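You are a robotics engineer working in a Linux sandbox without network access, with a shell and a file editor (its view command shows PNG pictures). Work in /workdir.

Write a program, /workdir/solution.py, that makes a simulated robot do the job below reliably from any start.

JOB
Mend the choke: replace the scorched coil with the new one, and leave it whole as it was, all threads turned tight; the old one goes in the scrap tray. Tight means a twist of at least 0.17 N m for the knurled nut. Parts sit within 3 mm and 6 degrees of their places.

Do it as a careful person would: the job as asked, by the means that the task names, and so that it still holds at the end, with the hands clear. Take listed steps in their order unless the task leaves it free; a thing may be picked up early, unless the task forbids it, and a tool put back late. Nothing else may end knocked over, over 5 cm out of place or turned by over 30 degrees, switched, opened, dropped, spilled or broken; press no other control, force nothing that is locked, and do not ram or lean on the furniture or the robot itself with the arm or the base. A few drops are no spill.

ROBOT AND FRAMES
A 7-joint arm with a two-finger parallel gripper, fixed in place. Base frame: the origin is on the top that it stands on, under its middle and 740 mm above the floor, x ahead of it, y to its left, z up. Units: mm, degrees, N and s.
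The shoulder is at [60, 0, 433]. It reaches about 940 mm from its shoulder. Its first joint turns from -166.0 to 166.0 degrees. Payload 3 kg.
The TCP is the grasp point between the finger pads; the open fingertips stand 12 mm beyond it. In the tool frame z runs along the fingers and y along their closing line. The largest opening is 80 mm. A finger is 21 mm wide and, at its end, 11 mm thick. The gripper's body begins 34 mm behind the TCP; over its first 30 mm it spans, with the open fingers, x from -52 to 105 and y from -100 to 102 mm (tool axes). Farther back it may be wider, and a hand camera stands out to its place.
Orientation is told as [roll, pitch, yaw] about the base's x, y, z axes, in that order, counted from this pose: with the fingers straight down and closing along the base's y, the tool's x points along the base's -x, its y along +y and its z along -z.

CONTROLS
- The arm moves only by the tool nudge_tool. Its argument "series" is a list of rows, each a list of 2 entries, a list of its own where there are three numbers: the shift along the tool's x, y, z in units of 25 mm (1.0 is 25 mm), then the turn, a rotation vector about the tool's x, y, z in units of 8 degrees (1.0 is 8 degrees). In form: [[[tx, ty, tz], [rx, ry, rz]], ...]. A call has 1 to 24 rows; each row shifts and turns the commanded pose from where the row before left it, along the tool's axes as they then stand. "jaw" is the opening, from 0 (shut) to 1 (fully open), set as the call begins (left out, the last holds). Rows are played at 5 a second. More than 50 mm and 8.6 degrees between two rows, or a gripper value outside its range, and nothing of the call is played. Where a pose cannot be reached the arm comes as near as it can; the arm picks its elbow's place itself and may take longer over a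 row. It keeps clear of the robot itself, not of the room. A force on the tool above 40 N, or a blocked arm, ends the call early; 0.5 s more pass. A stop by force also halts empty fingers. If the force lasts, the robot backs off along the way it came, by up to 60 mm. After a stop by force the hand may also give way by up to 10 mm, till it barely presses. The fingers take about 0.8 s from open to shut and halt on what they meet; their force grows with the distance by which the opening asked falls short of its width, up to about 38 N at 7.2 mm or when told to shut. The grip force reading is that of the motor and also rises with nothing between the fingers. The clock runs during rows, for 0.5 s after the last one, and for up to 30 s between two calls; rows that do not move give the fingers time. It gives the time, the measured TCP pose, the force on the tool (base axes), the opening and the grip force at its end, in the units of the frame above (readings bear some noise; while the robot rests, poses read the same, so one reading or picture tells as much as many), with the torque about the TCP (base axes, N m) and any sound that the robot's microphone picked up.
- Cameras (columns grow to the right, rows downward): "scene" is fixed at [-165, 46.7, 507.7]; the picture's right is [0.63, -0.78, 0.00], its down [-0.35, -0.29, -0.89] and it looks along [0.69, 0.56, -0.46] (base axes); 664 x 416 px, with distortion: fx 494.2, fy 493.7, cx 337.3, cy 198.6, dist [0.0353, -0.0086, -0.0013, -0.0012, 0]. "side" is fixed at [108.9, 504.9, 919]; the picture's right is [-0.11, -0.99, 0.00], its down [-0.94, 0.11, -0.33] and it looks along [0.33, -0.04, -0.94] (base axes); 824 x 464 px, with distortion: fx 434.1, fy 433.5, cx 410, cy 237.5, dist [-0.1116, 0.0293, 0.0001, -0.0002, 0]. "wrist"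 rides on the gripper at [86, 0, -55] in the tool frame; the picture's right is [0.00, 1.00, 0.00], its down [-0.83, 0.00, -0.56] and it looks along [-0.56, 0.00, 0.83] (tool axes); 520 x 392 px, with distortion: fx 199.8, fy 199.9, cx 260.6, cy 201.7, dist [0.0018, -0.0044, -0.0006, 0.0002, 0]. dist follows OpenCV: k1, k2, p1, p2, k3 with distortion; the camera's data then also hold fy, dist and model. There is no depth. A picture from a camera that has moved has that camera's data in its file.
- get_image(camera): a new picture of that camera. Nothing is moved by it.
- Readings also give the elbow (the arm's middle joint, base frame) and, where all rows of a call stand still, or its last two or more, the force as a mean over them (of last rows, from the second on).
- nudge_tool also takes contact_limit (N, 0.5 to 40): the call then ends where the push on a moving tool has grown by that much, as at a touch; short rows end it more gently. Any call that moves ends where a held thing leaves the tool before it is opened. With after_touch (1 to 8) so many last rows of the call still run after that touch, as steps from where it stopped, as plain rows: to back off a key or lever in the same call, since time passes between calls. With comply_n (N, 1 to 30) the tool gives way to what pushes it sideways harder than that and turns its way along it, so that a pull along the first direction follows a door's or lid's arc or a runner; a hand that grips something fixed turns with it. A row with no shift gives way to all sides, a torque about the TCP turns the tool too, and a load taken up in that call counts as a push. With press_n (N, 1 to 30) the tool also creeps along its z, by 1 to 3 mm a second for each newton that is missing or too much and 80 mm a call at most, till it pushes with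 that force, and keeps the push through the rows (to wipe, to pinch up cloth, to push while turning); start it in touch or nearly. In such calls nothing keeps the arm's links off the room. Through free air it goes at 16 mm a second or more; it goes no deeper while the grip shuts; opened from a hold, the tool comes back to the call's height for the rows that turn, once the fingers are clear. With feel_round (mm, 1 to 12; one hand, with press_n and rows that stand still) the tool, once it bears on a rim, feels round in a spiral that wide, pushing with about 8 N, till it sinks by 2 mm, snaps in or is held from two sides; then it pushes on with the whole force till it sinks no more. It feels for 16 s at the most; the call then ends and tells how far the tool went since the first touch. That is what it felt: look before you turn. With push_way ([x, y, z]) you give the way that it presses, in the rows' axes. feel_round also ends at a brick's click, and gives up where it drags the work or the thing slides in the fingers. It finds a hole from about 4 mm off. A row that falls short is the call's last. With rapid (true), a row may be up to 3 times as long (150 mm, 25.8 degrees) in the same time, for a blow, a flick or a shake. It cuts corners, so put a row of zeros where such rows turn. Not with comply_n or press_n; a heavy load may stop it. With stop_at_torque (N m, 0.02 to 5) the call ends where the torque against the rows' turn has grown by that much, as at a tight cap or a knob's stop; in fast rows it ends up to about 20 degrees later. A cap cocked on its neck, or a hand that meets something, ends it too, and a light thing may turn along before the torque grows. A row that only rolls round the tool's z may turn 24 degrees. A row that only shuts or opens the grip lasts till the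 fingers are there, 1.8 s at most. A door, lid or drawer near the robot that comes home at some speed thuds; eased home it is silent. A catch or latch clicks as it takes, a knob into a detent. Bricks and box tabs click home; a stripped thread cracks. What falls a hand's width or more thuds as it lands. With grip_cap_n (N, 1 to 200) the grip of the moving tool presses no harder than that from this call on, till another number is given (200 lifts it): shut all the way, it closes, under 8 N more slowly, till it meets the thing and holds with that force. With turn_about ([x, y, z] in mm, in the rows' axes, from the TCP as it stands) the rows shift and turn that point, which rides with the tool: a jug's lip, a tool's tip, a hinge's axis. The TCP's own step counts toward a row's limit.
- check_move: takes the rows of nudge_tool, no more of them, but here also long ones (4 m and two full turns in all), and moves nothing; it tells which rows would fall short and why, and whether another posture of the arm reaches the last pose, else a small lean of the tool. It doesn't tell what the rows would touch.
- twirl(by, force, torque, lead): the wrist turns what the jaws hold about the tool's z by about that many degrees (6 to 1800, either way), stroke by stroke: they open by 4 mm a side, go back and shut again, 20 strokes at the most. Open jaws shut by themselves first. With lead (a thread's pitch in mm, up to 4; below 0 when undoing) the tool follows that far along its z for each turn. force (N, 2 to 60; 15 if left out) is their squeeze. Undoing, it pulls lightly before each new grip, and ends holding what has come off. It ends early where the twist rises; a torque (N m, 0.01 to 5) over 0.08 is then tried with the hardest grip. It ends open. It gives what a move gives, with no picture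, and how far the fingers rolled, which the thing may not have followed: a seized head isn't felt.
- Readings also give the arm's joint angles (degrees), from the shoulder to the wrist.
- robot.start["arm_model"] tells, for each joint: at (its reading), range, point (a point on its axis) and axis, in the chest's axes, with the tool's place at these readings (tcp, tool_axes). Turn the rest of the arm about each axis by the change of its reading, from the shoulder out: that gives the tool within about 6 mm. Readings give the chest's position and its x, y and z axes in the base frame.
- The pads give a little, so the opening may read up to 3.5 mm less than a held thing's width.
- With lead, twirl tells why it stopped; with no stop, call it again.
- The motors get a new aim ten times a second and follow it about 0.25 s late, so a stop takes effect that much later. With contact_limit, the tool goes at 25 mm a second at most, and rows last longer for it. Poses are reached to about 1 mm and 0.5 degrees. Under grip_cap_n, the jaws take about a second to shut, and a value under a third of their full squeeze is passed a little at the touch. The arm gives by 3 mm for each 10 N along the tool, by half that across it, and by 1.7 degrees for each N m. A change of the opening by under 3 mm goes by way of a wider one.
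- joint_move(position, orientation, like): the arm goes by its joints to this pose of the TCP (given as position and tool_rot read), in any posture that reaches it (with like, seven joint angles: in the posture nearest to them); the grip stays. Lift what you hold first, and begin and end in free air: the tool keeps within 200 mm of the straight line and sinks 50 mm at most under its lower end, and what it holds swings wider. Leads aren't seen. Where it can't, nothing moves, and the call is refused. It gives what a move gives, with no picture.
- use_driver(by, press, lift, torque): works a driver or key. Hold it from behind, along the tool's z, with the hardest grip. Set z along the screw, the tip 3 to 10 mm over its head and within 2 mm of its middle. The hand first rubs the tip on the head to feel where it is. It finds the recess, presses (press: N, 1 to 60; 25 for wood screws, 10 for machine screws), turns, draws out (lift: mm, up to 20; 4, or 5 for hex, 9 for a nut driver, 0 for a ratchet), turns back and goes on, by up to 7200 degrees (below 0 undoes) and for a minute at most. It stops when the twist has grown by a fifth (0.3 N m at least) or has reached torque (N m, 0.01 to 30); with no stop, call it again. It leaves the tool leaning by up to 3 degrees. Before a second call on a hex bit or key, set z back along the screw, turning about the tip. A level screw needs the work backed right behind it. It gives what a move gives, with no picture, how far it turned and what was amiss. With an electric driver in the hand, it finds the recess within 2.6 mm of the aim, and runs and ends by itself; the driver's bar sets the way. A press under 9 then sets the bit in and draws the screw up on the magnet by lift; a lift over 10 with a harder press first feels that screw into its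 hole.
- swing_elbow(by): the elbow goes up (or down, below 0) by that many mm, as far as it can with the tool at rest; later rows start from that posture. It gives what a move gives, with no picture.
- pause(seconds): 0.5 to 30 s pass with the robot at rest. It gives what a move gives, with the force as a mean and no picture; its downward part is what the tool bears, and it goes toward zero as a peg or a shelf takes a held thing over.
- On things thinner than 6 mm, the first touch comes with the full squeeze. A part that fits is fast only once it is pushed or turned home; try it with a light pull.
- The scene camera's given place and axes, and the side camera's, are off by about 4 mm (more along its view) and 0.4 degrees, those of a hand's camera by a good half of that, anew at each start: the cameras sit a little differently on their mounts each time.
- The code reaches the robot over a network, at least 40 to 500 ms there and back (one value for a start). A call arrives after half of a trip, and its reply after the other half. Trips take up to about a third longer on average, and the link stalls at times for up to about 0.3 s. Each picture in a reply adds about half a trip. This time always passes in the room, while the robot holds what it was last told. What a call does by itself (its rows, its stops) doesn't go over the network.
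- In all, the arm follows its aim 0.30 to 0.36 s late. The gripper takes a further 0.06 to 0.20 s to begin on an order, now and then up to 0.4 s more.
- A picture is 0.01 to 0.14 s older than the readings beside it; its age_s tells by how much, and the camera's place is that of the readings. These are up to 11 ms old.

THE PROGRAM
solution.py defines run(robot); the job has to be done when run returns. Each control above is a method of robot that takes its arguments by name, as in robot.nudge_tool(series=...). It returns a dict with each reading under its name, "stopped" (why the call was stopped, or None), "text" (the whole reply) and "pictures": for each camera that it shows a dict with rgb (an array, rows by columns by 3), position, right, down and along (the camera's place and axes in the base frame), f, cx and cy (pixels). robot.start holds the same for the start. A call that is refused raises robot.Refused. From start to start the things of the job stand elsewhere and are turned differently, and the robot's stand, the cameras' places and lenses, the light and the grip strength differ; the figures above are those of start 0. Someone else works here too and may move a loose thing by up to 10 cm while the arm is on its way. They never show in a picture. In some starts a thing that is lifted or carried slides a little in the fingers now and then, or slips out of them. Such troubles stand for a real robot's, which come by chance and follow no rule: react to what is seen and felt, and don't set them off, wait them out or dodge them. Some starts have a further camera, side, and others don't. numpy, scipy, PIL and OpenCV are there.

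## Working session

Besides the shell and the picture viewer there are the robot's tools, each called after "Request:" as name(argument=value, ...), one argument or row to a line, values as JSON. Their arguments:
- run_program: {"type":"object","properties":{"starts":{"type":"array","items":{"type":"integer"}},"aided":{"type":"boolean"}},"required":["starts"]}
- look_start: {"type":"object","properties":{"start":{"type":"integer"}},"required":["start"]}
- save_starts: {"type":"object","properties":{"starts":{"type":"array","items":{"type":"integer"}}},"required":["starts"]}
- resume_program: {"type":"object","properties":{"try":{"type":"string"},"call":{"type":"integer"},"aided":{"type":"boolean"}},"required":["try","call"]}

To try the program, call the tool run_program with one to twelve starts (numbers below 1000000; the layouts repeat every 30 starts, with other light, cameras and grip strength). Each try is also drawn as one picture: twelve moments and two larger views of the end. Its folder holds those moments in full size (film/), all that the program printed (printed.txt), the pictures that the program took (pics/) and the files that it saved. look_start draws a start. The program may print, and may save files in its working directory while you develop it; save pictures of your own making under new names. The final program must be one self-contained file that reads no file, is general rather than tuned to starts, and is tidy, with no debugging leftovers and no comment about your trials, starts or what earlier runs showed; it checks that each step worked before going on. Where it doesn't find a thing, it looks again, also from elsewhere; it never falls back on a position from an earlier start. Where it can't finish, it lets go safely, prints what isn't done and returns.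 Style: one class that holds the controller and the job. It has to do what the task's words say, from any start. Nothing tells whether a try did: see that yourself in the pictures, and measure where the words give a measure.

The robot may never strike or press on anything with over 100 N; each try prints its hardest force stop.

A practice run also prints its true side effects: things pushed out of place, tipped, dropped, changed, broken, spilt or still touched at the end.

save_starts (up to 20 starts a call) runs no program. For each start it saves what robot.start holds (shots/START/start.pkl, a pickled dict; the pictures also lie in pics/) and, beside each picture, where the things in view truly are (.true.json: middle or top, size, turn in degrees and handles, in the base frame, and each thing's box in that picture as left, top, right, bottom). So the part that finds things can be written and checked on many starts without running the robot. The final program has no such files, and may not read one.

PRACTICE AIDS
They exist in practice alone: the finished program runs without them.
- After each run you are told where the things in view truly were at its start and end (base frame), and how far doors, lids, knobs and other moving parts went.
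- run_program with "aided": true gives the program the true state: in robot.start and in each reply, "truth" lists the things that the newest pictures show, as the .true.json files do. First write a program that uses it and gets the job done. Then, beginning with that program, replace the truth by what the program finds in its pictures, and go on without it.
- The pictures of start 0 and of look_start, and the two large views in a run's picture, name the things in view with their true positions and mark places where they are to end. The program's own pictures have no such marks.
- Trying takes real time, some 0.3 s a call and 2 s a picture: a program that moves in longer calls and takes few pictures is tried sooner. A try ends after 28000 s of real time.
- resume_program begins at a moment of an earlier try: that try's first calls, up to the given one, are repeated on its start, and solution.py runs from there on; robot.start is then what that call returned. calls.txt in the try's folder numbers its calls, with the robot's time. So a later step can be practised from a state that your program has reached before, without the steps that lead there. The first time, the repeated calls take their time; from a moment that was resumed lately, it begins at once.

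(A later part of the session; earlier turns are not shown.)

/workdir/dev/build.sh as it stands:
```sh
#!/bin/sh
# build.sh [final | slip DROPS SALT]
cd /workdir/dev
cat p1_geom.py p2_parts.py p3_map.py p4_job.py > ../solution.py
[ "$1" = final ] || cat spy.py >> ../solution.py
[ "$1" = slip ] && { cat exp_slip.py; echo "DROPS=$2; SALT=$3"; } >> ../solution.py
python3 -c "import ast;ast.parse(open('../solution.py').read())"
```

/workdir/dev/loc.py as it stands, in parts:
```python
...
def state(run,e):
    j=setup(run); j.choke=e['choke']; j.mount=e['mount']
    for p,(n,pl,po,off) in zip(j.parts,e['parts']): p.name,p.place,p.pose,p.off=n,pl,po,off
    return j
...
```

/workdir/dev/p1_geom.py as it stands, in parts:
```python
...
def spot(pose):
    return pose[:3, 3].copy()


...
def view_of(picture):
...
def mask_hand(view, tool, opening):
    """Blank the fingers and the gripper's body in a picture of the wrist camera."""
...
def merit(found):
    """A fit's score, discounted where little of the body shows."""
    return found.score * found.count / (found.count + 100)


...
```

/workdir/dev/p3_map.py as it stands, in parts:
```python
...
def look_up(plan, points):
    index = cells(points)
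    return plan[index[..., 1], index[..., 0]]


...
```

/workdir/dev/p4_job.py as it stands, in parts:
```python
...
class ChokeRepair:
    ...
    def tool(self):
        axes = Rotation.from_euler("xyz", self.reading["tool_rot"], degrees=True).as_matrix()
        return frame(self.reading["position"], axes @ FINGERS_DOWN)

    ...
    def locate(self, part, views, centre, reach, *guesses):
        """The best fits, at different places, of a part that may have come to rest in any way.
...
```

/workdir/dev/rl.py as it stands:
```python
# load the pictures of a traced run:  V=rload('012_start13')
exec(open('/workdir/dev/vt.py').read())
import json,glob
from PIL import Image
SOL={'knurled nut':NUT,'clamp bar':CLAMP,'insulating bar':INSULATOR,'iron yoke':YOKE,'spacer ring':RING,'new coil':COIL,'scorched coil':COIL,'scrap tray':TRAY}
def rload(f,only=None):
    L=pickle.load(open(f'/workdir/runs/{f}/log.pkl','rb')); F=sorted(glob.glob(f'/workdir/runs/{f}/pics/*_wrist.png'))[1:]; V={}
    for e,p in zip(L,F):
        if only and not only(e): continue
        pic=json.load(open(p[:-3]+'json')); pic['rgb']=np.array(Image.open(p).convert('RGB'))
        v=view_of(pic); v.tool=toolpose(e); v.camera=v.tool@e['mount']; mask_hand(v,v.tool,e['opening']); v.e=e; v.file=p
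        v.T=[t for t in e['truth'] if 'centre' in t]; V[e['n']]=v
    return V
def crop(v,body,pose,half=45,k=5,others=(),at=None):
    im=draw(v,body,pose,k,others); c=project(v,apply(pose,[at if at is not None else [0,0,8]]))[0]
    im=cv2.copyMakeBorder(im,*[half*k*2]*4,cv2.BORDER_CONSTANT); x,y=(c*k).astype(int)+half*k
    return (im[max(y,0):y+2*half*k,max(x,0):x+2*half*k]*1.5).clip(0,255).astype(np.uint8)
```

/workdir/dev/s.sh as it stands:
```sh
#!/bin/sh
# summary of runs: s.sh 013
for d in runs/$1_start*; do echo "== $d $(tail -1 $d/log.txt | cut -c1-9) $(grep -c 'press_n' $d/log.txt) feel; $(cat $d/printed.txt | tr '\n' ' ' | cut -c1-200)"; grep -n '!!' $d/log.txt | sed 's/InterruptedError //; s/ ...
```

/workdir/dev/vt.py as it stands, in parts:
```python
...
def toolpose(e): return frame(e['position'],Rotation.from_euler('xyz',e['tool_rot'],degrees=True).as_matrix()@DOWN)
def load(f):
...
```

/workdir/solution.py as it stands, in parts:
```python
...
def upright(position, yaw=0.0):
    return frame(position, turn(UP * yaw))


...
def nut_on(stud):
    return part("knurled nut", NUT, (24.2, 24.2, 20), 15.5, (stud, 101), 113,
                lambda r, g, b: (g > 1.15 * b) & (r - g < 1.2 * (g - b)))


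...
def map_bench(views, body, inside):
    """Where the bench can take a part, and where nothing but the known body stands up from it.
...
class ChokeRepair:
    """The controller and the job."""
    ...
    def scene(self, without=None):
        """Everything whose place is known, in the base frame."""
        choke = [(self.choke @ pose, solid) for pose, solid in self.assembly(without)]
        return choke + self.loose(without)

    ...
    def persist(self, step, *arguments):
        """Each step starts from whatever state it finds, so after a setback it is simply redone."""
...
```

```bash
cd /workdir && dev/s.sh 042 12; grep -nE "^ *(> (hunt|locate|plan_grasp|take_off)|= (\[\(|astray|bench|seat))" runs/042_start71/log.txt | head -24 | cut -c1-200; sed -n 44,52p runs/042_start71/calls.txt
```

```text
== runs/042_start71  #475 109 0 feel; The choke is mended and the scorched coil is in the tray. 
182: !! the knurled nut needs a new grip
360: !! the new coil slipped out of the fingers
53:> take_off knurled nut
54: > hunt knurled nut
67:  > locate knurled nut [view,view,view,view] [401. 319.  54.] 140
69:    = [(0.22, [373.0, 415.0, 24.0], 16)]
81:  > locate knurled nut [view,view,view,view] [401. 319.  54.] 330
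83:    = [(0.53, [387.0, 312.0, 5.0], 56)]
95:  > locate knurled nut [view,view,view,view] [390.5 301.2  12.7] 30 <[387.3 312.4   4.8] -80.1>
108:  > locate knurled nut [view,view,view,view] [401. 319.  54.] 180
109:    = [(0.51, [387.0, 312.0, 6.0], 58), (0.25, [377.0, 387.0, 43.0], 86)]
121:  > locate knurled nut [view,view,view,view] [390.5 301.1  13.6] 30 <[387.3 312.5   6. ] -78.9>
134:  > locate knurled nut [view,view,view,view] [374.8 400.7  44.1] 30 <[376.8 386.8  43.1] 99.1>
135:    = [(0.25, [372.0, 414.0, 31.0], 21)]
148:  > locate knurled nut [view,view,view,view] [439.7 355.2   0. ] 350
149:    = [(0.5, [387.0, 313.0, 5.0], 58)]
161:  > locate knurled nut [view,view,view,view] [390.2 301.2  12.4] 30 <[387.  312.5   4.9] -78.9>
162:    = [(0.5, [387.0, 312.0, 6.0], 56)]
165:   = astray [-223.5  -49.9    5.8] 56 ERR [-0.2  0.3 -0.6] yaw 36.0 tilt 55
167:  > plan_grasp knurled nut
186:> take_off knurled nut
187: > hunt knurled nut
200:  > locate knurled nut [view,view,view,view] [230.3 330.4  15.8] 140
201:    = [(0.56, [230.0, 330.0, -1.0], 2)]
202:   = bench [-374.    -1.1    0. ] 0 ERR [ 0.3 -0.7  0. ] yaw 57.0 tilt 0
204:  > plan_grasp knurled nut
44 114.2 s nudge_tool
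45 115.8 s nudge_tool
46 118.2 s nudge_tool
47 119.7 s nudge_tool
48 121.2 s nudge_tool
49 122.4 s nudge_tool
50 122.5 s get_image
51 124.5 s nudge_tool
52 131.9 s joint_move
```

```bash
cd /workdir && cat > /tmp/p75.py <<'E'
exec(open('/workdir/dev/loc.py').read().split('if __name__')[0].split('def judge')[0])
run='042_start71'
L=pickle.load(open(f'/workdir/runs/{run}/log.pkl','rb'))
F=sorted(glob.glob(f'/workdir/runs/{run}/pics/*_wrist.png'),key=lambda p:int(p.split('/')[-1].split('_')[0])); print(len(F),len(L),[f.split('/')[-1] for f in F[:14]])
F=F[-len(L):]
def V(k):
    e,p=L[k],F[k]; pic=json.load(open(p[:-3]+'json')); pic['rgb']=np.array(Image.open(p).convert('RGB'))
    v=view_of(pic); v.tool=toolpose(e); d=np.linalg.norm(spot(v.camera)-spot(v.tool@e['mount'])); assert d<8,d
    v.camera=v.tool@L[12]['mount']; mask_hand(v,v.tool,e['opening']); v.e=e; return v
print([(k,np.round(e['position']).tolist()) for k,e in enumerate(L[:24])])
j=state(run,L[12]); nut=j.nuts[0]
first=[k for k,e in enumerate(L[:14]) if abs(e['position'][2]-165)>3]; print(first)
j.views=[V(k) for k in first]
print('bench at nut',look_up(j.bench,np.array([387.,312,0])))
a=first[-1]+1
for a in (a,a+8):
    vs=[V(k) for k in range(a,a+4)]
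    real=j.was_there
    j.was_there=lambda *x:False
    Fd=j.locate(nut,vs,np.array([390.,305,10]),30); j.was_there=real
    print(a,[(round(merit(f),2),spot(f.pose).round(),real(nut,f)) for f in Fd])
E
python3 /tmp/p75.py
```

```text
79 78 ['066_wrist.png', '072_wrist.png', '075_wrist.png', '078_wrist.png', '082_wrist.png', '085_wrist.png', '087_wrist.png', '090_wrist.png', '094_wrist.png', '098_wrist.png', '101_wrist.png', '104_wrist.png', '107_wrist.png', '110_wrist.png']
[(0, [425.0, 187.0, 390.0]), (1, [425.0, 186.0, 390.0]), (2, [425.0, 186.0, 390.0]), (3, [425.0, 186.0, 390.0]), (4, [596.0, 405.0, 330.0]), (5, [596.0, 405.0, 175.0]), (6, [597.0, 405.0, 175.0]), (7, [597.0, 405.0, 175.0]), (8, [401.0, 319.0, 165.0]), (9, [400.0, 320.0, 165.0]), (10, [400.0, 320.0, 165.0]), (11, [400.0, 321.0, 165.0]), (12, [400.0, 320.0, 330.0]), (13, [400.0, 320.0, 330.0]), (14, [400.0, 320.0, 330.0]), (15, [400.0, 321.0, 330.0]), (16, [400.0, 316.0, 165.0]), (17, [401.0, 315.0, 166.0]), (18, [401.0, 316.0, 165.0]), (19, [400.0, 315.0, 165.0]), (20, [400.0, 320.0, 200.0]), (21, [400.0, 320.0, 200.0]), (22, [400.0, 320.0, 200.0]), (23, [400.0, 320.0, 200.0])]
[0, 1, 2, 3, 4, 5, 6, 7, 12, 13]
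bench at nut False
14 [(0.49, array([387., 312.,   6.]), True)]
22 [(0.47, array([387., 313.,   6.]), True)]
```

```bash
cd /workdir && sed -i 's/^first=.*/first=list(range(8))/' /tmp/p75.py && python3 /tmp/p75.py | tail -3
cat > dev/exp_ghost.py <<'E'

def _steps(self):
    yield "finding"
    self.persist(self.survey); self.persist(self.study_choke)
    self.bench, self.free = map_bench(self.views, self.scene(), spot(self.choke))
    ghost=nut_on(-102); ghost.place='lost'; ghost.pose=upright([401,319,40]); self.parts.append(ghost)
    yield "taking off the knurled nut"
    self.persist(self.take_off, ghost)
ChokeRepair.steps=_steps
E
dev/build.sh && cat dev/exp_ghost.py >> solution.py && python3 -c "import solution"
```

```text
bench at nut False
8 [(0.49, array([387., 312.,   6.]), True)]
16 [(0.49, array([387., 312.,   6.]), True)]
```

Request:
run_program(
  starts=[71],
  aided=true,
)

```text
start 71: the program ran to its end; ended at 270 s after 142 calls; force stops 0; side effects: none; picture: runs/043_start71/film.png
truly, at the start (base frame, mm): choke core middle [597.0, 405.0, 57.0], turned -169.0 degrees; red choke coil middle [656.0, 417.0, 39.0], turned -169.0 degrees; spacer ring middle [656.0, 417.0, 62.0], turned -169.0 degrees; new coil middle [373.0, 417.0, 17.0], turned -22.0 degrees; spacer ring middle [597.0, 405.0, 62.0], turned -169.0 degrees; blue choke coil middle [538.0, 393.0, 39.0], turned -169.0 degrees; spacer ring middle [538.0, 393.0, 62.0], turned -169.0 degrees; iron yoke middle [597.0, 405.0, 74.0], turned -169.0 degrees; insulating bar middle [597.0, 405.0, 86.0], turned -169.0 degrees; clamp bar middle [597.0, 405.0, 96.0], turned -169.0 degrees; knurled nut middle [697.0, 425.0, 111.0], turned -169.0 degrees;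 knurled nut middle [497.0, 385.0, 111.0], turned -169.0 degrees; scorched coil middle [597.0, 405.0, 39.0], turned -169.0 degrees; scrap tray top [424.0, 197.0, 4.0], turned -158.0 degrees
truly, at the end (base frame, mm): choke core middle [597.0, 405.0, 57.0], turned -169.0 degrees; red choke coil middle [656.0, 417.0, 39.0], turned -169.0 degrees; spacer ring middle [656.0, 417.0, 62.0], turned -169.0 degrees; new coil middle [373.0, 417.0, 17.0], turned -22.0 degrees; spacer ring middle [597.0, 405.0, 62.0], turned -169.0 degrees; blue choke coil middle [538.0, 393.0, 39.0], turned -169.0 degrees; spacer ring middle [538.0, 393.0, 62.0], turned -169.0 degrees; iron yoke middle [597.0, 405.0, 74.0], turned -169.0 degrees; insulating bar middle [597.0, 405.0, 86.0], turned -169.0 degrees; clamp bar middle [597.0, 405.0, 96.0], turned -169.0 degrees; knurled nut middle [697.0, 425.0, 111.0], turned -169.0 degrees; knurled nut middle [497.0, 385.0, 111.0], turned -169.0 degrees; scorched coil middle [597.0, 405.0, 39.0], turned -169.0 degrees; scrap tray top [424.0, 197.0, 4.0], turned -158.0 degrees; leaflet middle [734.0, 148.0, 133.0], turned -126.0 degrees; parts bin middle [520.0, -95.0, 45.0], turned -135.0 degrees
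Not done: taking off the knurled nut, and all that follows it: the knurled nut is nowhere to be seen.
```

```bash
cd /workdir && dev/build.sh final && python3 -c "import solution" && cp solution.py dev/final_044.py && grep -cE "truth|pickle|DEV ONLY|ghost" solution.py; tail -4 solution.py
```

```text
0


def run(robot):
    ChokeRepair(robot).run()
```

Request:
run_program(
  starts=[80,81,82,83,84,85,86,87,88,89],
  aided=false,
)

```text
start 80: the program ran to its end; ended at 837 s after 418 calls; force stops 0; side effects: none; picture: runs/044_start80/film.png
truly, at the start (base frame, mm): choke core middle [593.0, 497.0, 57.0], turned -111.0 degrees; red choke coil middle [615.0, 553.0, 39.0], turned -111.0 degrees; spacer ring middle [615.0, 553.0, 62.0], turned -111.0 degrees; new coil middle [317.0, 393.0, 17.0], turned 84.0 degrees; spacer ring middle [593.0, 497.0, 62.0], turned -111.0 degrees; blue choke coil middle [571.0, 441.0, 39.0], turned -111.0 degrees; spacer ring middle [571.0, 441.0, 62.0], turned -111.0 degrees; iron yoke middle [593.0, 497.0, 74.0], turned -111.0 degrees; insulating bar middle [593.0, 497.0, 86.0], turned -111.0 degrees; clamp bar middle [593.0, 497.0, 96.0], turned -111.0 degrees; knurled nut middle [630.0, 592.0, 111.0], turned -111.0 degrees; knurled nut middle [556.0, 402.0, 111.0], turned -111.0 degrees; scorched coil middle [593.0, 497.0, 39.0], turned -111.0 degrees; scrap tray top [433.0, 288.0, 4.0], turned -171.0 degrees
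truly, at the end (base frame, mm): choke core middle [588.0, 496.0, 57.0], turned -112.0 degrees; red choke coil middle [610.0, 552.0, 39.0], turned -112.0 degrees; spacer ring middle [610.0, 552.0, 62.0], turned -112.0 degrees; new coil middle [588.0, 495.0, 39.0], turned 132.0 degrees; spacer ring middle [588.0, 496.0, 62.0], turned -110.0 degrees; blue choke coil middle [566.0, 440.0, 39.0], turned -111.0 degrees; spacer ring middle [566.0, 440.0, 62.0], turned -111.0 degrees; iron yoke middle [588.0, 495.0, 74.0], turned -112.0 degrees; insulating bar middle [588.0, 496.0, 86.0], turned -112.0 degrees; clamp bar middle [588.0, 497.0, 96.0], turned -112.0 degrees; knurled nut middle [626.0, 591.0, 111.0], turned 81.0 degrees; knurled nut middle [550.0, 401.0, 111.0], turned 102.0 degrees; scorched coil middle [435.0, 288.0, 21.0], turned -112.0 degrees; scrap tray top [433.0, 288.0, 4.0], turned -171.0 degrees; scrap tray middle [433.0, 288.0, 15.0], turned -171.0 degrees; leaflet middle [791.0, 221.0, 133.0], turned -117.0 degrees
The choke is mended and the scorched coil is in the tray.

start 81: the program ran to its end; ended at 864 s after 368 calls; force stops 0; side effects: none; picture: runs/044_start81/film.png
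truly, at the start (base frame, mm): choke core middle [556.0, 432.0, 57.0], turned -148.0 degrees; red choke coil middle [607.0, 463.0, 39.0], turned -148.0 degrees; spacer ring middle [607.0, 463.0, 62.0], turned -148.0 degrees; new coil middle [387.0, 455.0, 17.0], turned -112.0 degrees; spacer ring middle [556.0, 432.0, 62.0], turned -148.0 degrees; blue choke coil middle [505.0, 400.0, 39.0], turned -148.0 degrees; spacer ring middle [505.0, 400.0, 62.0], turned -148.0 degrees; iron yoke middle [556.0, 432.0, 74.0], turned -148.0 degrees; insulating bar middle [556.0, 432.0, 86.0], turned -148.0 degrees; clamp bar middle [556.0, 432.0, 96.0], turned -148.0 degrees; knurled nut middle [643.0, 486.0, 111.0], turned -148.0 degrees; knurled nut middle [470.0, 378.0, 111.0], turned -148.0 degrees; scorched coil middle [556.0, 432.0, 39.0], turned -148.0 degrees; scrap tray top [406.0, 248.0, 4.0], turned -147.0 degrees; parts bin middle [520.0, -95.0, 45.0], turned -135.0 degrees; scrap tray middle [406.0, 248.0, 15.0], turned -147.0 degrees
truly, at the end (base frame, mm): choke core middle [556.0, 432.0, 57.0], turned -148.0 degrees; red choke coil middle [607.0, 464.0, 39.0], turned -148.0 degrees; spacer ring middle [607.0, 464.0, 62.0], turned -148.0 degrees; new coil middle [557.0, 432.0, 39.0], turned -135.0 degrees; spacer ring middle [556.0, 432.0, 62.0], turned -149.0 degrees; blue choke coil middle [505.0, 400.0, 39.0], turned -148.0 degrees; spacer ring middle [505.0, 400.0, 62.0], turned -148.0 degrees; iron yoke middle [557.0, 432.0, 74.0], turned -148.0 degrees; insulating bar middle [556.0, 432.0, 86.0], turned -148.0 degrees; clamp bar middle [556.0, 432.0, 96.0], turned -148.0 degrees; knurled nut middle [643.0, 486.0, 111.0], turned 51.0 degrees; knurled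 nut middle [470.0, 378.0, 111.0], turned 62.0 degrees; scorched coil middle [409.0, 249.0, 21.0], turned -118.0 degrees; scrap tray top [406.0, 248.0, 4.0], turned -147.0 degrees; scrap tray middle [406.0, 248.0, 15.0], turned -147.0 degrees; leaflet middle [698.0, 212.0, 133.0], turned -143.0 degrees
The choke is mended and the scorched coil is in the tray.

start 82: the program ran to its end; ended at 360 s after 147 calls; force stops 0; side effects: none; picture: runs/044_start82/film.png
truly, at the start (base frame, mm): choke core middle [603.0, 462.0, 57.0], turned -100.0 degrees; red choke coil middle [613.0, 521.0, 39.0], turned -100.0 degrees; spacer ring middle [613.0, 521.0, 62.0], turned -100.0 degrees; new coil middle [280.0, 389.0, 17.0], turned 125.0 degrees; spacer ring middle [603.0, 462.0, 62.0], turned -100.0 degrees; blue choke coil middle [592.0, 403.0, 39.0], turned -100.0 degrees; spacer ring middle [592.0, 403.0, 62.0], turned -100.0 degrees; iron yoke middle [603.0, 462.0, 74.0], turned -100.0 degrees; insulating bar middle [603.0, 462.0, 86.0], turned -100.0 degrees; clamp bar middle [603.0, 462.0, 96.0], turned -100.0 degrees; knurled nut middle [621.0, 562.0, 111.0], turned -100.0 degrees; knurled nut middle [584.0, 361.0, 111.0], turned -100.0 degrees; scorched coil middle [603.0, 462.0, 39.0], turned -100.0 degrees; scrap tray top [402.0, 273.0, 4.0], turned -90.0 degrees; scrap tray middle [402.0, 273.0, 15.0], turned -90.0 degrees; leaflet middle [672.0, 195.0, 133.0], turned -133.0 degrees
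truly, at the end (base frame, mm): choke core middle [577.0, 444.0, 57.0], turned -100.0 degrees; red choke coil middle [588.0, 503.0, 39.0], turned -100.0 degrees; spacer ring middle [588.0, 503.0, 62.0], turned -100.0 degrees; new coil middle [280.0, 389.0, 17.0], turned 125.0 degrees; spacer ring middle [577.0, 444.0, 62.0], turned -100.0 degrees; blue choke coil middle [567.0, 385.0, 39.0], turned -100.0 degrees; spacer ring middle [567.0, 385.0, 62.0], turned -100.0 degrees; iron yoke middle [577.0, 444.0, 74.0], turned -100.0 degrees; insulating bar middle [577.0, 444.0, 86.0], turned -100.0 degrees; clamp bar middle [577.0, 444.0, 96.0], turned -100.0 degrees; knurled nut middle [595.0, 544.0, 111.0], turned -100.0 degrees; knurled nut middle [221.0, 325.0, 12.0], turned 67.0 degrees; scorched coil middle [577.0, 444.0, 39.0], turned -100.0 degrees; scrap tray top [402.0, 273.0, 4.0], turned -90.0 degrees; scrap tray middle [402.0, 273.0, 15.0], turned -90.0 degrees
Not done: taking off the knurled nut, and all that follows it: the arm was stopped on its way.

start 83: the program ran to its end; ended at 925 s after 414 calls; force stops 0; side effects: none; picture: runs/044_start83/film.png
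truly, at the start (base frame, mm): choke core middle [551.0, 529.0, 57.0], turned -173.0 degrees; red choke coil middle [611.0, 536.0, 39.0], turned -173.0 degrees; spacer ring middle [611.0, 536.0, 62.0], turned -173.0 degrees; new coil middle [506.0, 322.0, 17.0], turned -68.0 degrees; spacer ring middle [551.0, 529.0, 62.0], turned -173.0 degrees; blue choke coil middle [492.0, 522.0, 39.0], turned -173.0 degrees; spacer ring middle [492.0, 522.0, 62.0], turned -173.0 degrees; iron yoke middle [551.0, 529.0, 74.0], turned -173.0 degrees; insulating bar middle [551.0, 529.0, 86.0], turned -173.0 degrees; clamp bar middle [551.0, 529.0, 96.0], turned -173.0 degrees; knurled nut middle [652.0, 542.0, 111.0], turned -173.0 degrees; knurled nut middle [450.0, 516.0, 111.0], turned -173.0 degrees; scorched coil middle [551.0, 529.0, 39.0], turned -173.0 degrees; scrap tray top [358.0, 211.0, 4.0], turned -58.0 degrees
truly, at the end (base frame, mm): choke core middle [550.0, 527.0, 57.0], turned -173.0 degrees; red choke coil middle [610.0, 534.0, 39.0], turned -173.0 degrees; spacer ring middle [610.0, 534.0, 62.0], turned -173.0 degrees; new coil middle [550.0, 527.0, 39.0], turned -96.0 degrees; spacer ring middle [550.0, 526.0, 62.0], turned 172.0 degrees; blue choke coil middle [491.0, 519.0, 39.0], turned -173.0 degrees; spacer ring middle [491.0, 519.0, 62.0], turned -173.0 degrees; iron yoke middle [551.0, 527.0, 74.0], turned -173.0 degrees; insulating bar middle [551.0, 527.0, 86.0], turned -173.0 degrees; clamp bar middle [551.0, 527.0, 96.0], turned -173.0 degrees; knurled nut middle [651.0, 539.0, 111.0], turned 26.0 degrees; knurled nut middle [449.0, 514.0, 111.0], turned 29.0 degrees; scorched coil middle [356.0, 208.0, 21.0], turned -173.0 degrees; scrap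 tray top [358.0, 211.0, 4.0], turned -58.0 degrees; leaflet middle [721.0, 239.0, 133.0], turned -125.0 degrees; scrap tray middle [358.0, 211.0, 15.0], turned -58.0 degrees
The choke is mended and the scorched coil is in the tray.

start 84: the program ran to its end; ended at 1155 s after 522 calls; force stops 0; side effects: none; picture: runs/044_start84/film.png
truly, at the start (base frame, mm): choke core middle [579.0, 463.0, 57.0], turned -134.0 degrees; red choke coil middle [621.0, 506.0, 39.0], turned -134.0 degrees; spacer ring middle [621.0, 506.0, 62.0], turned -134.0 degrees; new coil middle [364.0, 409.0, 17.0], turned 28.0 degrees; spacer ring middle [579.0, 463.0, 62.0], turned -134.0 degrees; blue choke coil middle [537.0, 420.0, 39.0], turned -134.0 degrees; spacer ring middle [537.0, 420.0, 62.0], turned -134.0 degrees; iron yoke middle [579.0, 463.0, 74.0], turned -134.0 degrees; insulating bar middle [579.0, 463.0, 86.0], turned -134.0 degrees; clamp bar middle [579.0, 463.0, 96.0], turned -134.0 degrees; knurled nut middle [650.0, 536.0, 111.0], turned -134.0 degrees; knurled nut middle [508.0, 390.0, 111.0], turned -134.0 degrees; scorched coil middle [579.0, 463.0, 39.0], turned -134.0 degrees; scrap tray top [427.0, 217.0, 4.0], turned -135.0 degrees; scrap tray middle [427.0, 217.0, 15.0], turned -135.0 degrees
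truly, at the end (base frame, mm): choke core middle [577.0, 459.0, 57.0], turned -134.0 degrees; red choke coil middle [619.0, 501.0, 39.0], turned -134.0 degrees; spacer ring middle [619.0, 501.0, 62.0], turned -134.0 degrees; new coil middle [577.0, 459.0, 39.0], turned -6.0 degrees; spacer ring middle [578.0, 458.0, 62.0], turned -116.0 degrees; blue choke coil middle [535.0, 416.0, 39.0], turned -134.0 degrees; spacer ring middle [535.0, 416.0, 62.0], turned -134.0 degrees; iron yoke middle [578.0, 459.0, 74.0], turned -134.0 degrees; insulating bar middle [578.0, 459.0, 86.0], turned -134.0 degrees; clamp bar middle [577.0, 459.0, 96.0], turned -134.0 degrees; knurled nut middle [648.0, 532.0, 111.0], turned 67.0 degrees; knurled nut middle [506.0, 386.0, 111.0], turned -110.0 degrees; scorched coil middle [433.0, 218.0, 21.0], turned -134.0 degrees; scrap tray top [427.0, 217.0, 4.0], turned -135.0 degrees; leaflet middle [829.0, 360.0, 133.0], turned -137.0 degrees; scrap tray middle [427.0, 217.0, 15.0], turned -135.0 degrees
The choke is mended and the scorched coil is in the tray.

start 85: the program ran to its end; ended at 1088 s after 490 calls; force stops 1, the hardest at 40 N; side effects: none; picture: runs/044_start85/film.png
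truly, at the start (base frame, mm): choke core middle [560.0, 490.0, 57.0], turned 166.0 degrees; red choke coil middle [618.0, 475.0, 39.0], turned 166.0 degrees; spacer ring middle [618.0, 475.0, 62.0], turned 166.0 degrees; new coil middle [284.0, 288.0, 17.0], turned 9.0 degrees; spacer ring middle [560.0, 490.0, 62.0], turned 166.0 degrees; blue choke coil middle [502.0, 505.0, 39.0], turned 166.0 degrees; spacer ring middle [502.0, 505.0, 62.0], turned 166.0 degrees; iron yoke middle [560.0, 490.0, 74.0], turned 166.0 degrees; insulating bar middle [560.0, 490.0, 86.0], turned 166.0 degrees; clamp bar middle [560.0, 490.0, 96.0], turned 166.0 degrees; knurled nut middle [659.0, 465.0, 111.0], turned 166.0 degrees; knurled nut middle [462.0, 516.0, 111.0], turned 166.0 degrees; scorched coil middle [560.0, 490.0, 39.0], turned 166.0 degrees; scrap tray top [442.0, 350.0, 4.0], turned -145.0 degrees
truly, at the end (base frame, mm): choke core middle [554.0, 480.0, 57.0], turned 171.0 degrees; red choke coil middle [613.0, 471.0, 39.0], turned 171.0 degrees; spacer ring middle [613.0, 470.0, 62.0], turned 171.0 degrees; new coil middle [554.0, 481.0, 39.0], turned -21.0 degrees; spacer ring middle [554.0, 480.0, 62.0], turned 171.0 degrees; blue choke coil middle [495.0, 489.0, 39.0], turned 172.0 degrees; spacer ring middle [495.0, 489.0, 62.0], turned 172.0 degrees; iron yoke middle [554.0, 480.0, 74.0], turned 171.0 degrees; insulating bar middle [554.0, 480.0, 86.0], turned 171.0 degrees; clamp bar middle [555.0, 479.0, 96.0], turned -9.0 degrees; knurled nut middle [655.0, 464.0, 111.0], turned 17.0 degrees; knurled nut middle [454.0, 497.0, 111.0], turned -82.0 degrees; scorched coil middle [443.0, 351.0, 21.0], turned 166.0 degrees; scrap tray top [442.0,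 350.0, 4.0], turned -145.0 degrees; leaflet middle [779.0, 214.0, 133.0], turned -130.0 degrees; scrap tray middle [442.0, 350.0, 15.0], turned -145.0 degrees
The choke is mended and the scorched coil is in the tray.

start 86: the program ran to its end; ended at 1006 s after 466 calls; force stops 0; side effects: none; picture: runs/044_start86/film.png
truly, at the start (base frame, mm): choke core middle [546.0, 435.0, 57.0], turned -100.0 degrees; red choke coil middle [556.0, 494.0, 39.0], turned -100.0 degrees; spacer ring middle [556.0, 494.0, 62.0], turned -100.0 degrees; new coil middle [250.0, 317.0, 17.0], turned -180.0 degrees; spacer ring middle [546.0, 435.0, 62.0], turned -100.0 degrees; blue choke coil middle [536.0, 376.0, 39.0], turned -100.0 degrees; spacer ring middle [536.0, 376.0, 62.0], turned -100.0 degrees; iron yoke middle [546.0, 435.0, 74.0], turned -100.0 degrees; insulating bar middle [546.0, 435.0, 86.0], turned -100.0 degrees; clamp bar middle [546.0, 435.0, 96.0], turned -100.0 degrees; knurled nut middle [564.0, 535.0, 111.0], turned -100.0 degrees; knurled nut middle [529.0, 334.0, 111.0], turned -100.0 degrees; scorched coil middle [546.0, 435.0, 39.0], turned -100.0 degrees; scrap tray top [416.0, 208.0, 4.0], turned -121.0 degrees; parts bin middle [520.0, -95.0, 45.0], turned -135.0 degrees; cable tie packet middle [534.0, -109.0, 30.0], turned -139.0 degrees
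truly, at the end (base frame, mm): choke core middle [546.0, 435.0, 57.0], turned -100.0 degrees; red choke coil middle [556.0, 494.0, 39.0], turned -100.0 degrees; spacer ring middle [556.0, 494.0, 62.0], turned -100.0 degrees; new coil middle [546.0, 435.0, 39.0], turned 130.0 degrees; spacer ring middle [546.0, 435.0, 62.0], turned -99.0 degrees; blue choke coil middle [536.0, 376.0, 39.0], turned -100.0 degrees; spacer ring middle [536.0, 376.0, 62.0], turned -100.0 degrees; iron yoke middle [546.0, 435.0, 74.0], turned -100.0 degrees; insulating bar middle [546.0, 435.0, 86.0], turned -100.0 degrees; clamp bar middle [546.0, 435.0, 96.0], turned 80.0 degrees; knurled nut middle [563.0, 535.0, 111.0], turned 100.0 degrees; knurled nut middle [528.0, 334.0, 111.0], turned 96.0 degrees; scorched coil middle [416.0, 208.0, 21.0], turned -100.0 degrees; scrap tray top [417.0, 208.0, 4.0], turned -121.0 degrees; scrap tray middle [417.0, 208.0, 15.0], turned -121.0 degrees; leaflet middle [795.0, 292.0, 133.0], turned -138.0 degrees
The choke is mended and the scorched coil is in the tray.

start 87: the program ran to its end; ended at 939 s after 433 calls; force stops 1, the hardest at 40 N; side effects: none; picture: runs/044_start87/film.png
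truly, at the start (base frame, mm): choke core middle [234.0, 280.0, 57.0], turned 4.0 degrees; red choke coil middle [174.0, 275.0, 39.0], turned 4.0 degrees; spacer ring middle [174.0, 275.0, 62.0], turned 4.0 degrees; new coil middle [456.0, 444.0, 17.0], turned -26.0 degrees; spacer ring middle [234.0, 280.0, 62.0], turned 4.0 degrees; blue choke coil middle [293.0, 285.0, 39.0], turned 4.0 degrees; spacer ring middle [293.0, 285.0, 62.0], turned 4.0 degrees; iron yoke middle [234.0, 280.0, 74.0], turned 4.0 degrees; insulating bar middle [234.0, 280.0, 86.0], turned 4.0 degrees; clamp bar middle [234.0, 280.0, 96.0], turned 4.0 degrees; knurled nut middle [132.0, 272.0, 111.0], turned 4.0 degrees; knurled nut middle [335.0, 288.0, 111.0], turned 4.0 degrees; scorched coil middle [234.0, 280.0, 39.0], turned 4.0 degrees; scrap tray top [424.0, 587.0, 4.0], turned -158.0 degrees; leaflet middle [36.0, 582.0, 133.0], turned 46.0 degrees
truly, at the end (base frame, mm): choke core middle [231.0, 279.0, 57.0], turned 4.0 degrees; red choke coil middle [172.0, 275.0, 39.0], turned 4.0 degrees; spacer ring middle [172.0, 275.0, 62.0], turned 4.0 degrees; new coil middle [231.0, 279.0, 39.0], turned -57.0 degrees; spacer ring middle [232.0, 279.0, 62.0], turned 4.0 degrees; blue choke coil middle [291.0, 284.0, 39.0], turned 4.0 degrees; spacer ring middle [291.0, 284.0, 62.0], turned 4.0 degrees; iron yoke middle [231.0, 279.0, 74.0], turned 4.0 degrees; insulating bar middle [231.0, 279.0, 86.0], turned 4.0 degrees; clamp bar middle [232.0, 280.0, 96.0], turned 4.0 degrees; knurled nut middle [130.0, 272.0, 111.0], turned -149.0 degrees; knurled nut middle [333.0, 286.0, 111.0], turned -170.0 degrees; scorched coil middle [424.0, 588.0, 21.0], turned 3.0 degrees; scrap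 tray top [424.0, 588.0, 4.0], turned -158.0 degrees; leaflet middle [36.0, 582.0, 133.0], turned 46.0 degrees; scrap tray middle [424.0, 588.0, 15.0], turned -158.0 degrees
The choke is mended and the scorched coil is in the tray.

start 88: the program ran to its end; ended at 839 s after 392 calls; force stops 0; side effects: none; picture: runs/044_start88/film.png
truly, at the start (base frame, mm): choke core middle [557.0, 455.0, 57.0], turned -153.0 degrees; red choke coil middle [611.0, 482.0, 39.0], turned -153.0 degrees; spacer ring middle [611.0, 482.0, 62.0], turned -153.0 degrees; new coil middle [293.0, 360.0, 17.0], turned 110.0 degrees; spacer ring middle [557.0, 455.0, 62.0], turned -153.0 degrees; blue choke coil middle [504.0, 427.0, 39.0], turned -153.0 degrees; spacer ring middle [504.0, 427.0, 62.0], turned -153.0 degrees; iron yoke middle [557.0, 455.0, 74.0], turned -153.0 degrees; insulating bar middle [557.0, 455.0, 86.0], turned -153.0 degrees; clamp bar middle [557.0, 455.0, 96.0], turned -153.0 degrees; knurled nut middle [648.0, 502.0, 111.0], turned -153.0 degrees; knurled nut middle [467.0, 408.0, 111.0], turned -153.0 degrees; scorched coil middle [557.0, 455.0, 39.0], turned -153.0 degrees; scrap tray top [407.0, 272.0, 4.0], turned -118.0 degrees; scrap tray middle [407.0, 272.0, 15.0], turned -118.0 degrees
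truly, at the end (base frame, mm): choke core middle [556.0, 454.0, 57.0], turned -153.0 degrees; red choke coil middle [610.0, 482.0, 39.0], turned -153.0 degrees; spacer ring middle [610.0, 482.0, 62.0], turned -153.0 degrees; new coil middle [557.0, 454.0, 39.0], turned 138.0 degrees; spacer ring middle [557.0, 454.0, 62.0], turned -168.0 degrees; blue choke coil middle [503.0, 427.0, 39.0], turned -153.0 degrees; spacer ring middle [503.0, 427.0, 62.0], turned -153.0 degrees; iron yoke middle [557.0, 455.0, 74.0], turned -153.0 degrees; insulating bar middle [556.0, 454.0, 86.0], turned -153.0 degrees; clamp bar middle [556.0, 455.0, 96.0], turned -153.0 degrees; knurled nut middle [647.0, 501.0, 111.0], turned 32.0 degrees; knurled nut middle [465.0, 408.0, 111.0], turned 53.0 degrees; scorched coil middle [407.0, 271.0, 21.0], turned -153.0 degrees; scrap tray top [407.0, 272.0, 4.0], turned -118.0 degrees; scrap tray middle [407.0, 272.0, 15.0], turned -118.0 degrees; leaflet middle [736.0, 201.0, 133.0], turned -148.0 degrees
The choke is mended and the scorched coil is in the tray.

start 89: the program ran to its end; ended at 795 s after 407 calls; force stops 0; side effects: none; picture: runs/044_start89/film.png
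truly, at the start (base frame, mm): choke core middle [627.0, 400.0, 57.0], turned -155.0 degrees; red choke coil middle [682.0, 425.0, 39.0], turned -155.0 degrees; spacer ring middle [682.0, 425.0, 62.0], turned -155.0 degrees; new coil middle [346.0, 424.0, 17.0], turned -174.0 degrees; spacer ring middle [627.0, 400.0, 62.0], turned -155.0 degrees; blue choke coil middle [573.0, 375.0, 39.0], turned -155.0 degrees; spacer ring middle [573.0, 375.0, 62.0], turned -155.0 degrees; iron yoke middle [627.0, 400.0, 74.0], turned -155.0 degrees; insulating bar middle [627.0, 400.0, 86.0], turned -155.0 degrees; clamp bar middle [627.0, 400.0, 96.0], turned -155.0 degrees; knurled nut middle [720.0, 442.0, 111.0], turned -155.0 degrees; knurled nut middle [535.0, 357.0, 111.0], turned -155.0 degrees; scorched coil middle [627.0, 400.0, 39.0], turned -155.0 degrees; scrap tray top [488.0, 187.0, 4.0], turned -96.0 degrees; scrap tray middle [488.0, 187.0, 15.0], turned -96.0 degrees; leaflet middle [756.0, 167.0, 133.0], turned -136.0 degrees
truly, at the end (base frame, mm): choke core middle [624.0, 398.0, 57.0], turned -156.0 degrees; red choke coil middle [678.0, 423.0, 39.0], turned -156.0 degrees; spacer ring middle [678.0, 423.0, 62.0], turned -156.0 degrees; new coil middle [624.0, 399.0, 39.0], turned 145.0 degrees; spacer ring middle [624.0, 398.0, 62.0], turned -155.0 degrees; blue choke coil middle [569.0, 374.0, 39.0], turned -156.0 degrees; spacer ring middle [569.0, 374.0, 62.0], turned -156.0 degrees; iron yoke middle [624.0, 399.0, 74.0], turned -155.0 degrees; insulating bar middle [624.0, 399.0, 86.0], turned -155.0 degrees; clamp bar middle [624.0, 399.0, 96.0], turned -156.0 degrees; knurled nut middle [717.0, 440.0, 111.0], turned 37.0 degrees; knurled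 nut middle [531.0, 356.0, 111.0], turned 52.0 degrees; scorched coil middle [491.0, 186.0, 21.0], turned 25.0 degrees; scrap tray top [488.0, 187.0, 4.0], turned -96.0 degrees; leaflet middle [756.0, 167.0, 133.0], turned -136.0 degrees; scrap tray middle [488.0, 187.0, 15.0], turned -96.0 degrees
The choke is mended and the scorched coil is in the tray.
```

View /workdir/runs/044_start82/film.png

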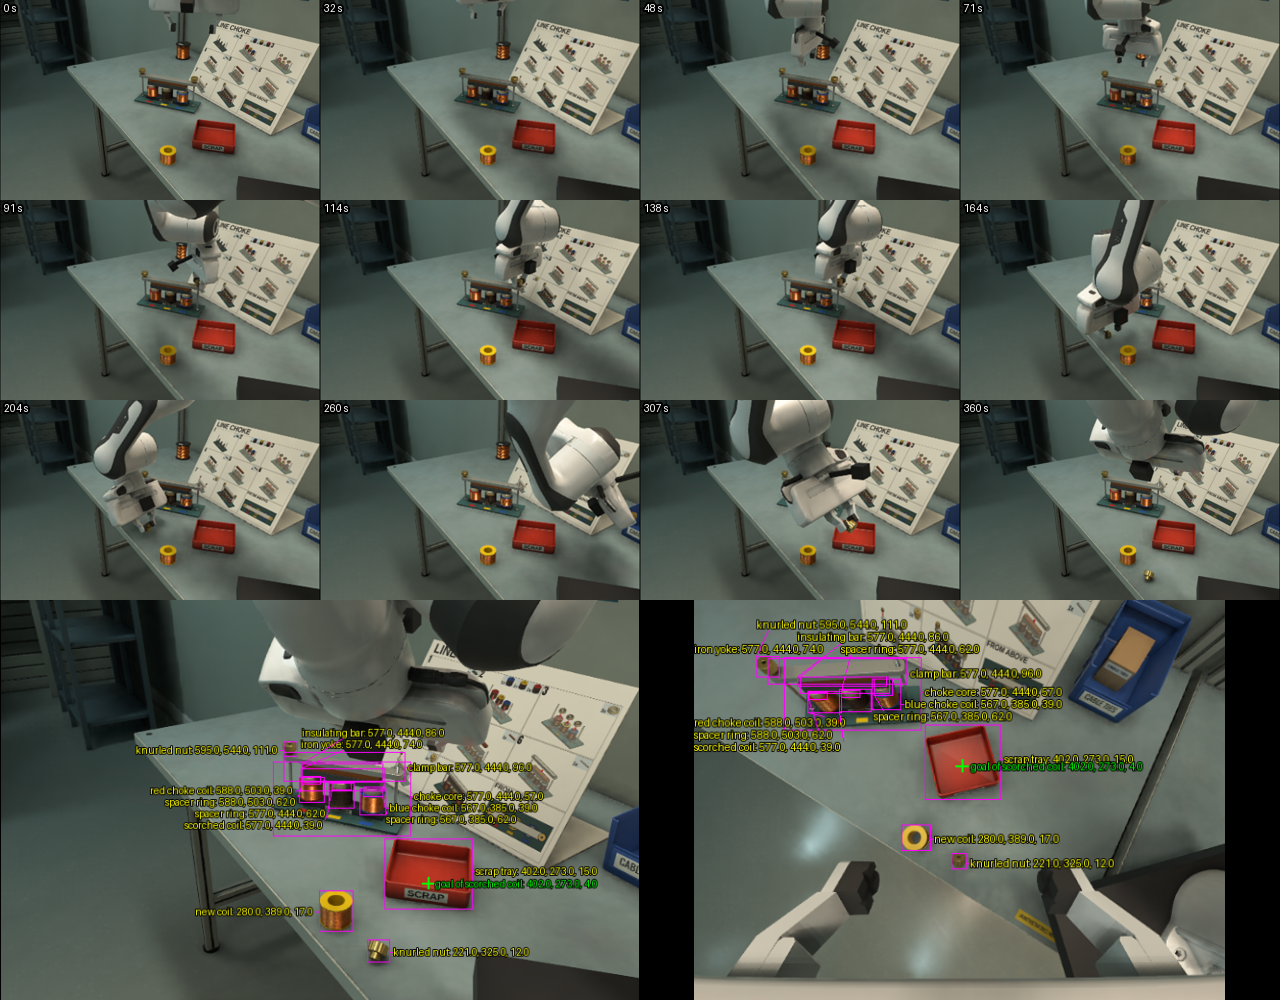

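```bash
cd /workdir; cat > dev/calls.py <<'E'
# calls.py RUN [a b]: calls with the tool's place at each picture
import glob,json,numpy as np,sys
R=f'/workdir/runs/{sys.argv[1]}/'
F=sorted(glob.glob(R+'pics/*_wrist.json'),key=lambda p:int(p.split('/')[-1].split('_')[0]))[1:]
a,b=(int(x) for x in sys.argv[2:4]) if len(sys.argv)>2 else (0,10**9)
k=0; out=[]; t0=0
for l in open(R+'calls.txt'):
    w=l.split(); n,t=int(w[0]),float(w[1]); s=f"{n}:{w[3][0]}{t-t0:.1f}"+(' '+' '.join(w[4:]) if len(w)>4 else ''); t0=t
    if w[3]=='get_image':
        j=json.load(open(F[k])); M=np.array([j['right'],j['down'],j['along']]).T
        ty=M[:,0]; tz=-0.56*M[:,1]+0.83*M[:,2]; tx=np.cross(ty,tz); p=np.array(j['position'])-86*tx+55*tz
        s+=f" @{t:.0f}s pic{k+1} {p.round().astype(int).tolist()} yaw {np.degrees(np.arctan2(-ty[0],ty[1])):.0f}\n"; k+=1
    if a<=n<=b: out.append(s)
print(' '.join(out))
E
python3 dev/calls.py 044_start82
```

```text
1:n1.1 2:j2.1 3:n1.1 4:g0.3 @5s pic1 [384, 250, 390] yaw -52
 5:n1.8 6:n1.1 7:g0.3 @8s pic2 [384, 251, 390] yaw 37
 8:n1.8 9:n1.1 10:g0.4 @11s pic3 [383, 251, 391] yaw 128
 11:n1.8 12:n1.2 13:g0.3 @14s pic4 [384, 251, 391] yaw -143
 14:n17.0 15:g0.2 @32s pic5 [602, 464, 330] yaw -143
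 16:n3.3 17:n1.7 18:g0.2 @37s pic6 [600, 461, 177] yaw 170
 19:n1.9 20:n1.1 21:g0.2 @40s pic7 [602, 462, 176] yaw 80
 22:n1.9 23:n1.1 24:g0.2 @43s pic8 [602, 462, 177] yaw -10
 25:n4.4 26:n1.8 27:g0.3 @50s pic9 [603, 462, 161] yaw 80
 28:n2.7 29:n2.3 30:n1.4 31:n2.8 32:n1.5 33:n2.2 34:n1.3 35:n2.1 36:g0.2 @66s pic10 [575, 444, 330] yaw 80
 37:n3.4 38:n1.7 39:g0.3 @72s pic11 [576, 443, 177] yaw -10
 40:n1.8 41:n1.1 42:g0.3 @75s pic12 [576, 445, 176] yaw 80
 43:n1.8 44:n1.2 45:g0.2 @78s pic13 [575, 444, 175] yaw 170
 46:n7.1 47:n1.4 48:g0.3 @87s pic14 [558, 343, 159] yaw -63
 49:n4.2 50:n1.8 51:n4.0 52:n4.0 53:n4.0 54:n4.4 55:n4.4 56:n3.9 57:n4.3 58:n4.0 59:n4.3 60:n3.9 61:n4.3 62:n3.9 63:n4.4 64:n3.9 65:n4.3 66:n1.4 67:n1.5 68:n1.7 69:n3.2 70:n1.8 71:n1.5 72:n1.8 73:g0.2 @168s pic15 [329, 449, 165] yaw -116
 74:n1.9 75:n1.1 76:g0.3 @171s pic16 [329, 451, 165] yaw 154
 77:n1.9 78:n1.1 79:g0.2 @174s pic17 [329, 451, 166] yaw 64
 80:n2.0 81:n1.1 82:g0.3 @178s pic18 [330, 449, 166] yaw -26
 83:n13.8 84:n1.7 85:n1.4 86:n4.9 87:n1.8 88:n2.1 89:n6.1 90:n1.9 91:n1.1 92:n5.2 93:n1.7 94:n3.2 95:n1.5 96:n1.4 97:n5.6 98:n1.7 99:n4.5 100:n1.2 101:n5.1 102:n2.0 103:n3.4 104:n1.9 105:n3.7 106:n1.7 107:n3.4 108:n1.4 109:n3.2 110:n1.4 111:n3.5 112:n1.6 113:n3.4 114:n1.7 115:n3.8 116:n1.7 117:n3.5 118:n1.8 119:n3.3 120:n1.3 121:n3.2 122:n1.3 123:n3.4 124:n1.5 125:n4.1 126:n1.7 127:n3.4 128:n1.7 129:n3.5 130:n1.7 131:n3.3 132:n1.7 133:n4.7 134:n1.6 135:n4.8 136:n1.7 137:n3.4 138:n1.4 139:n3.3 140:n1.5 141:n5.7 142:n1.5 143:n1.9 144:n1.6 145:n1.5 146:n1.8 147:n1.3
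```

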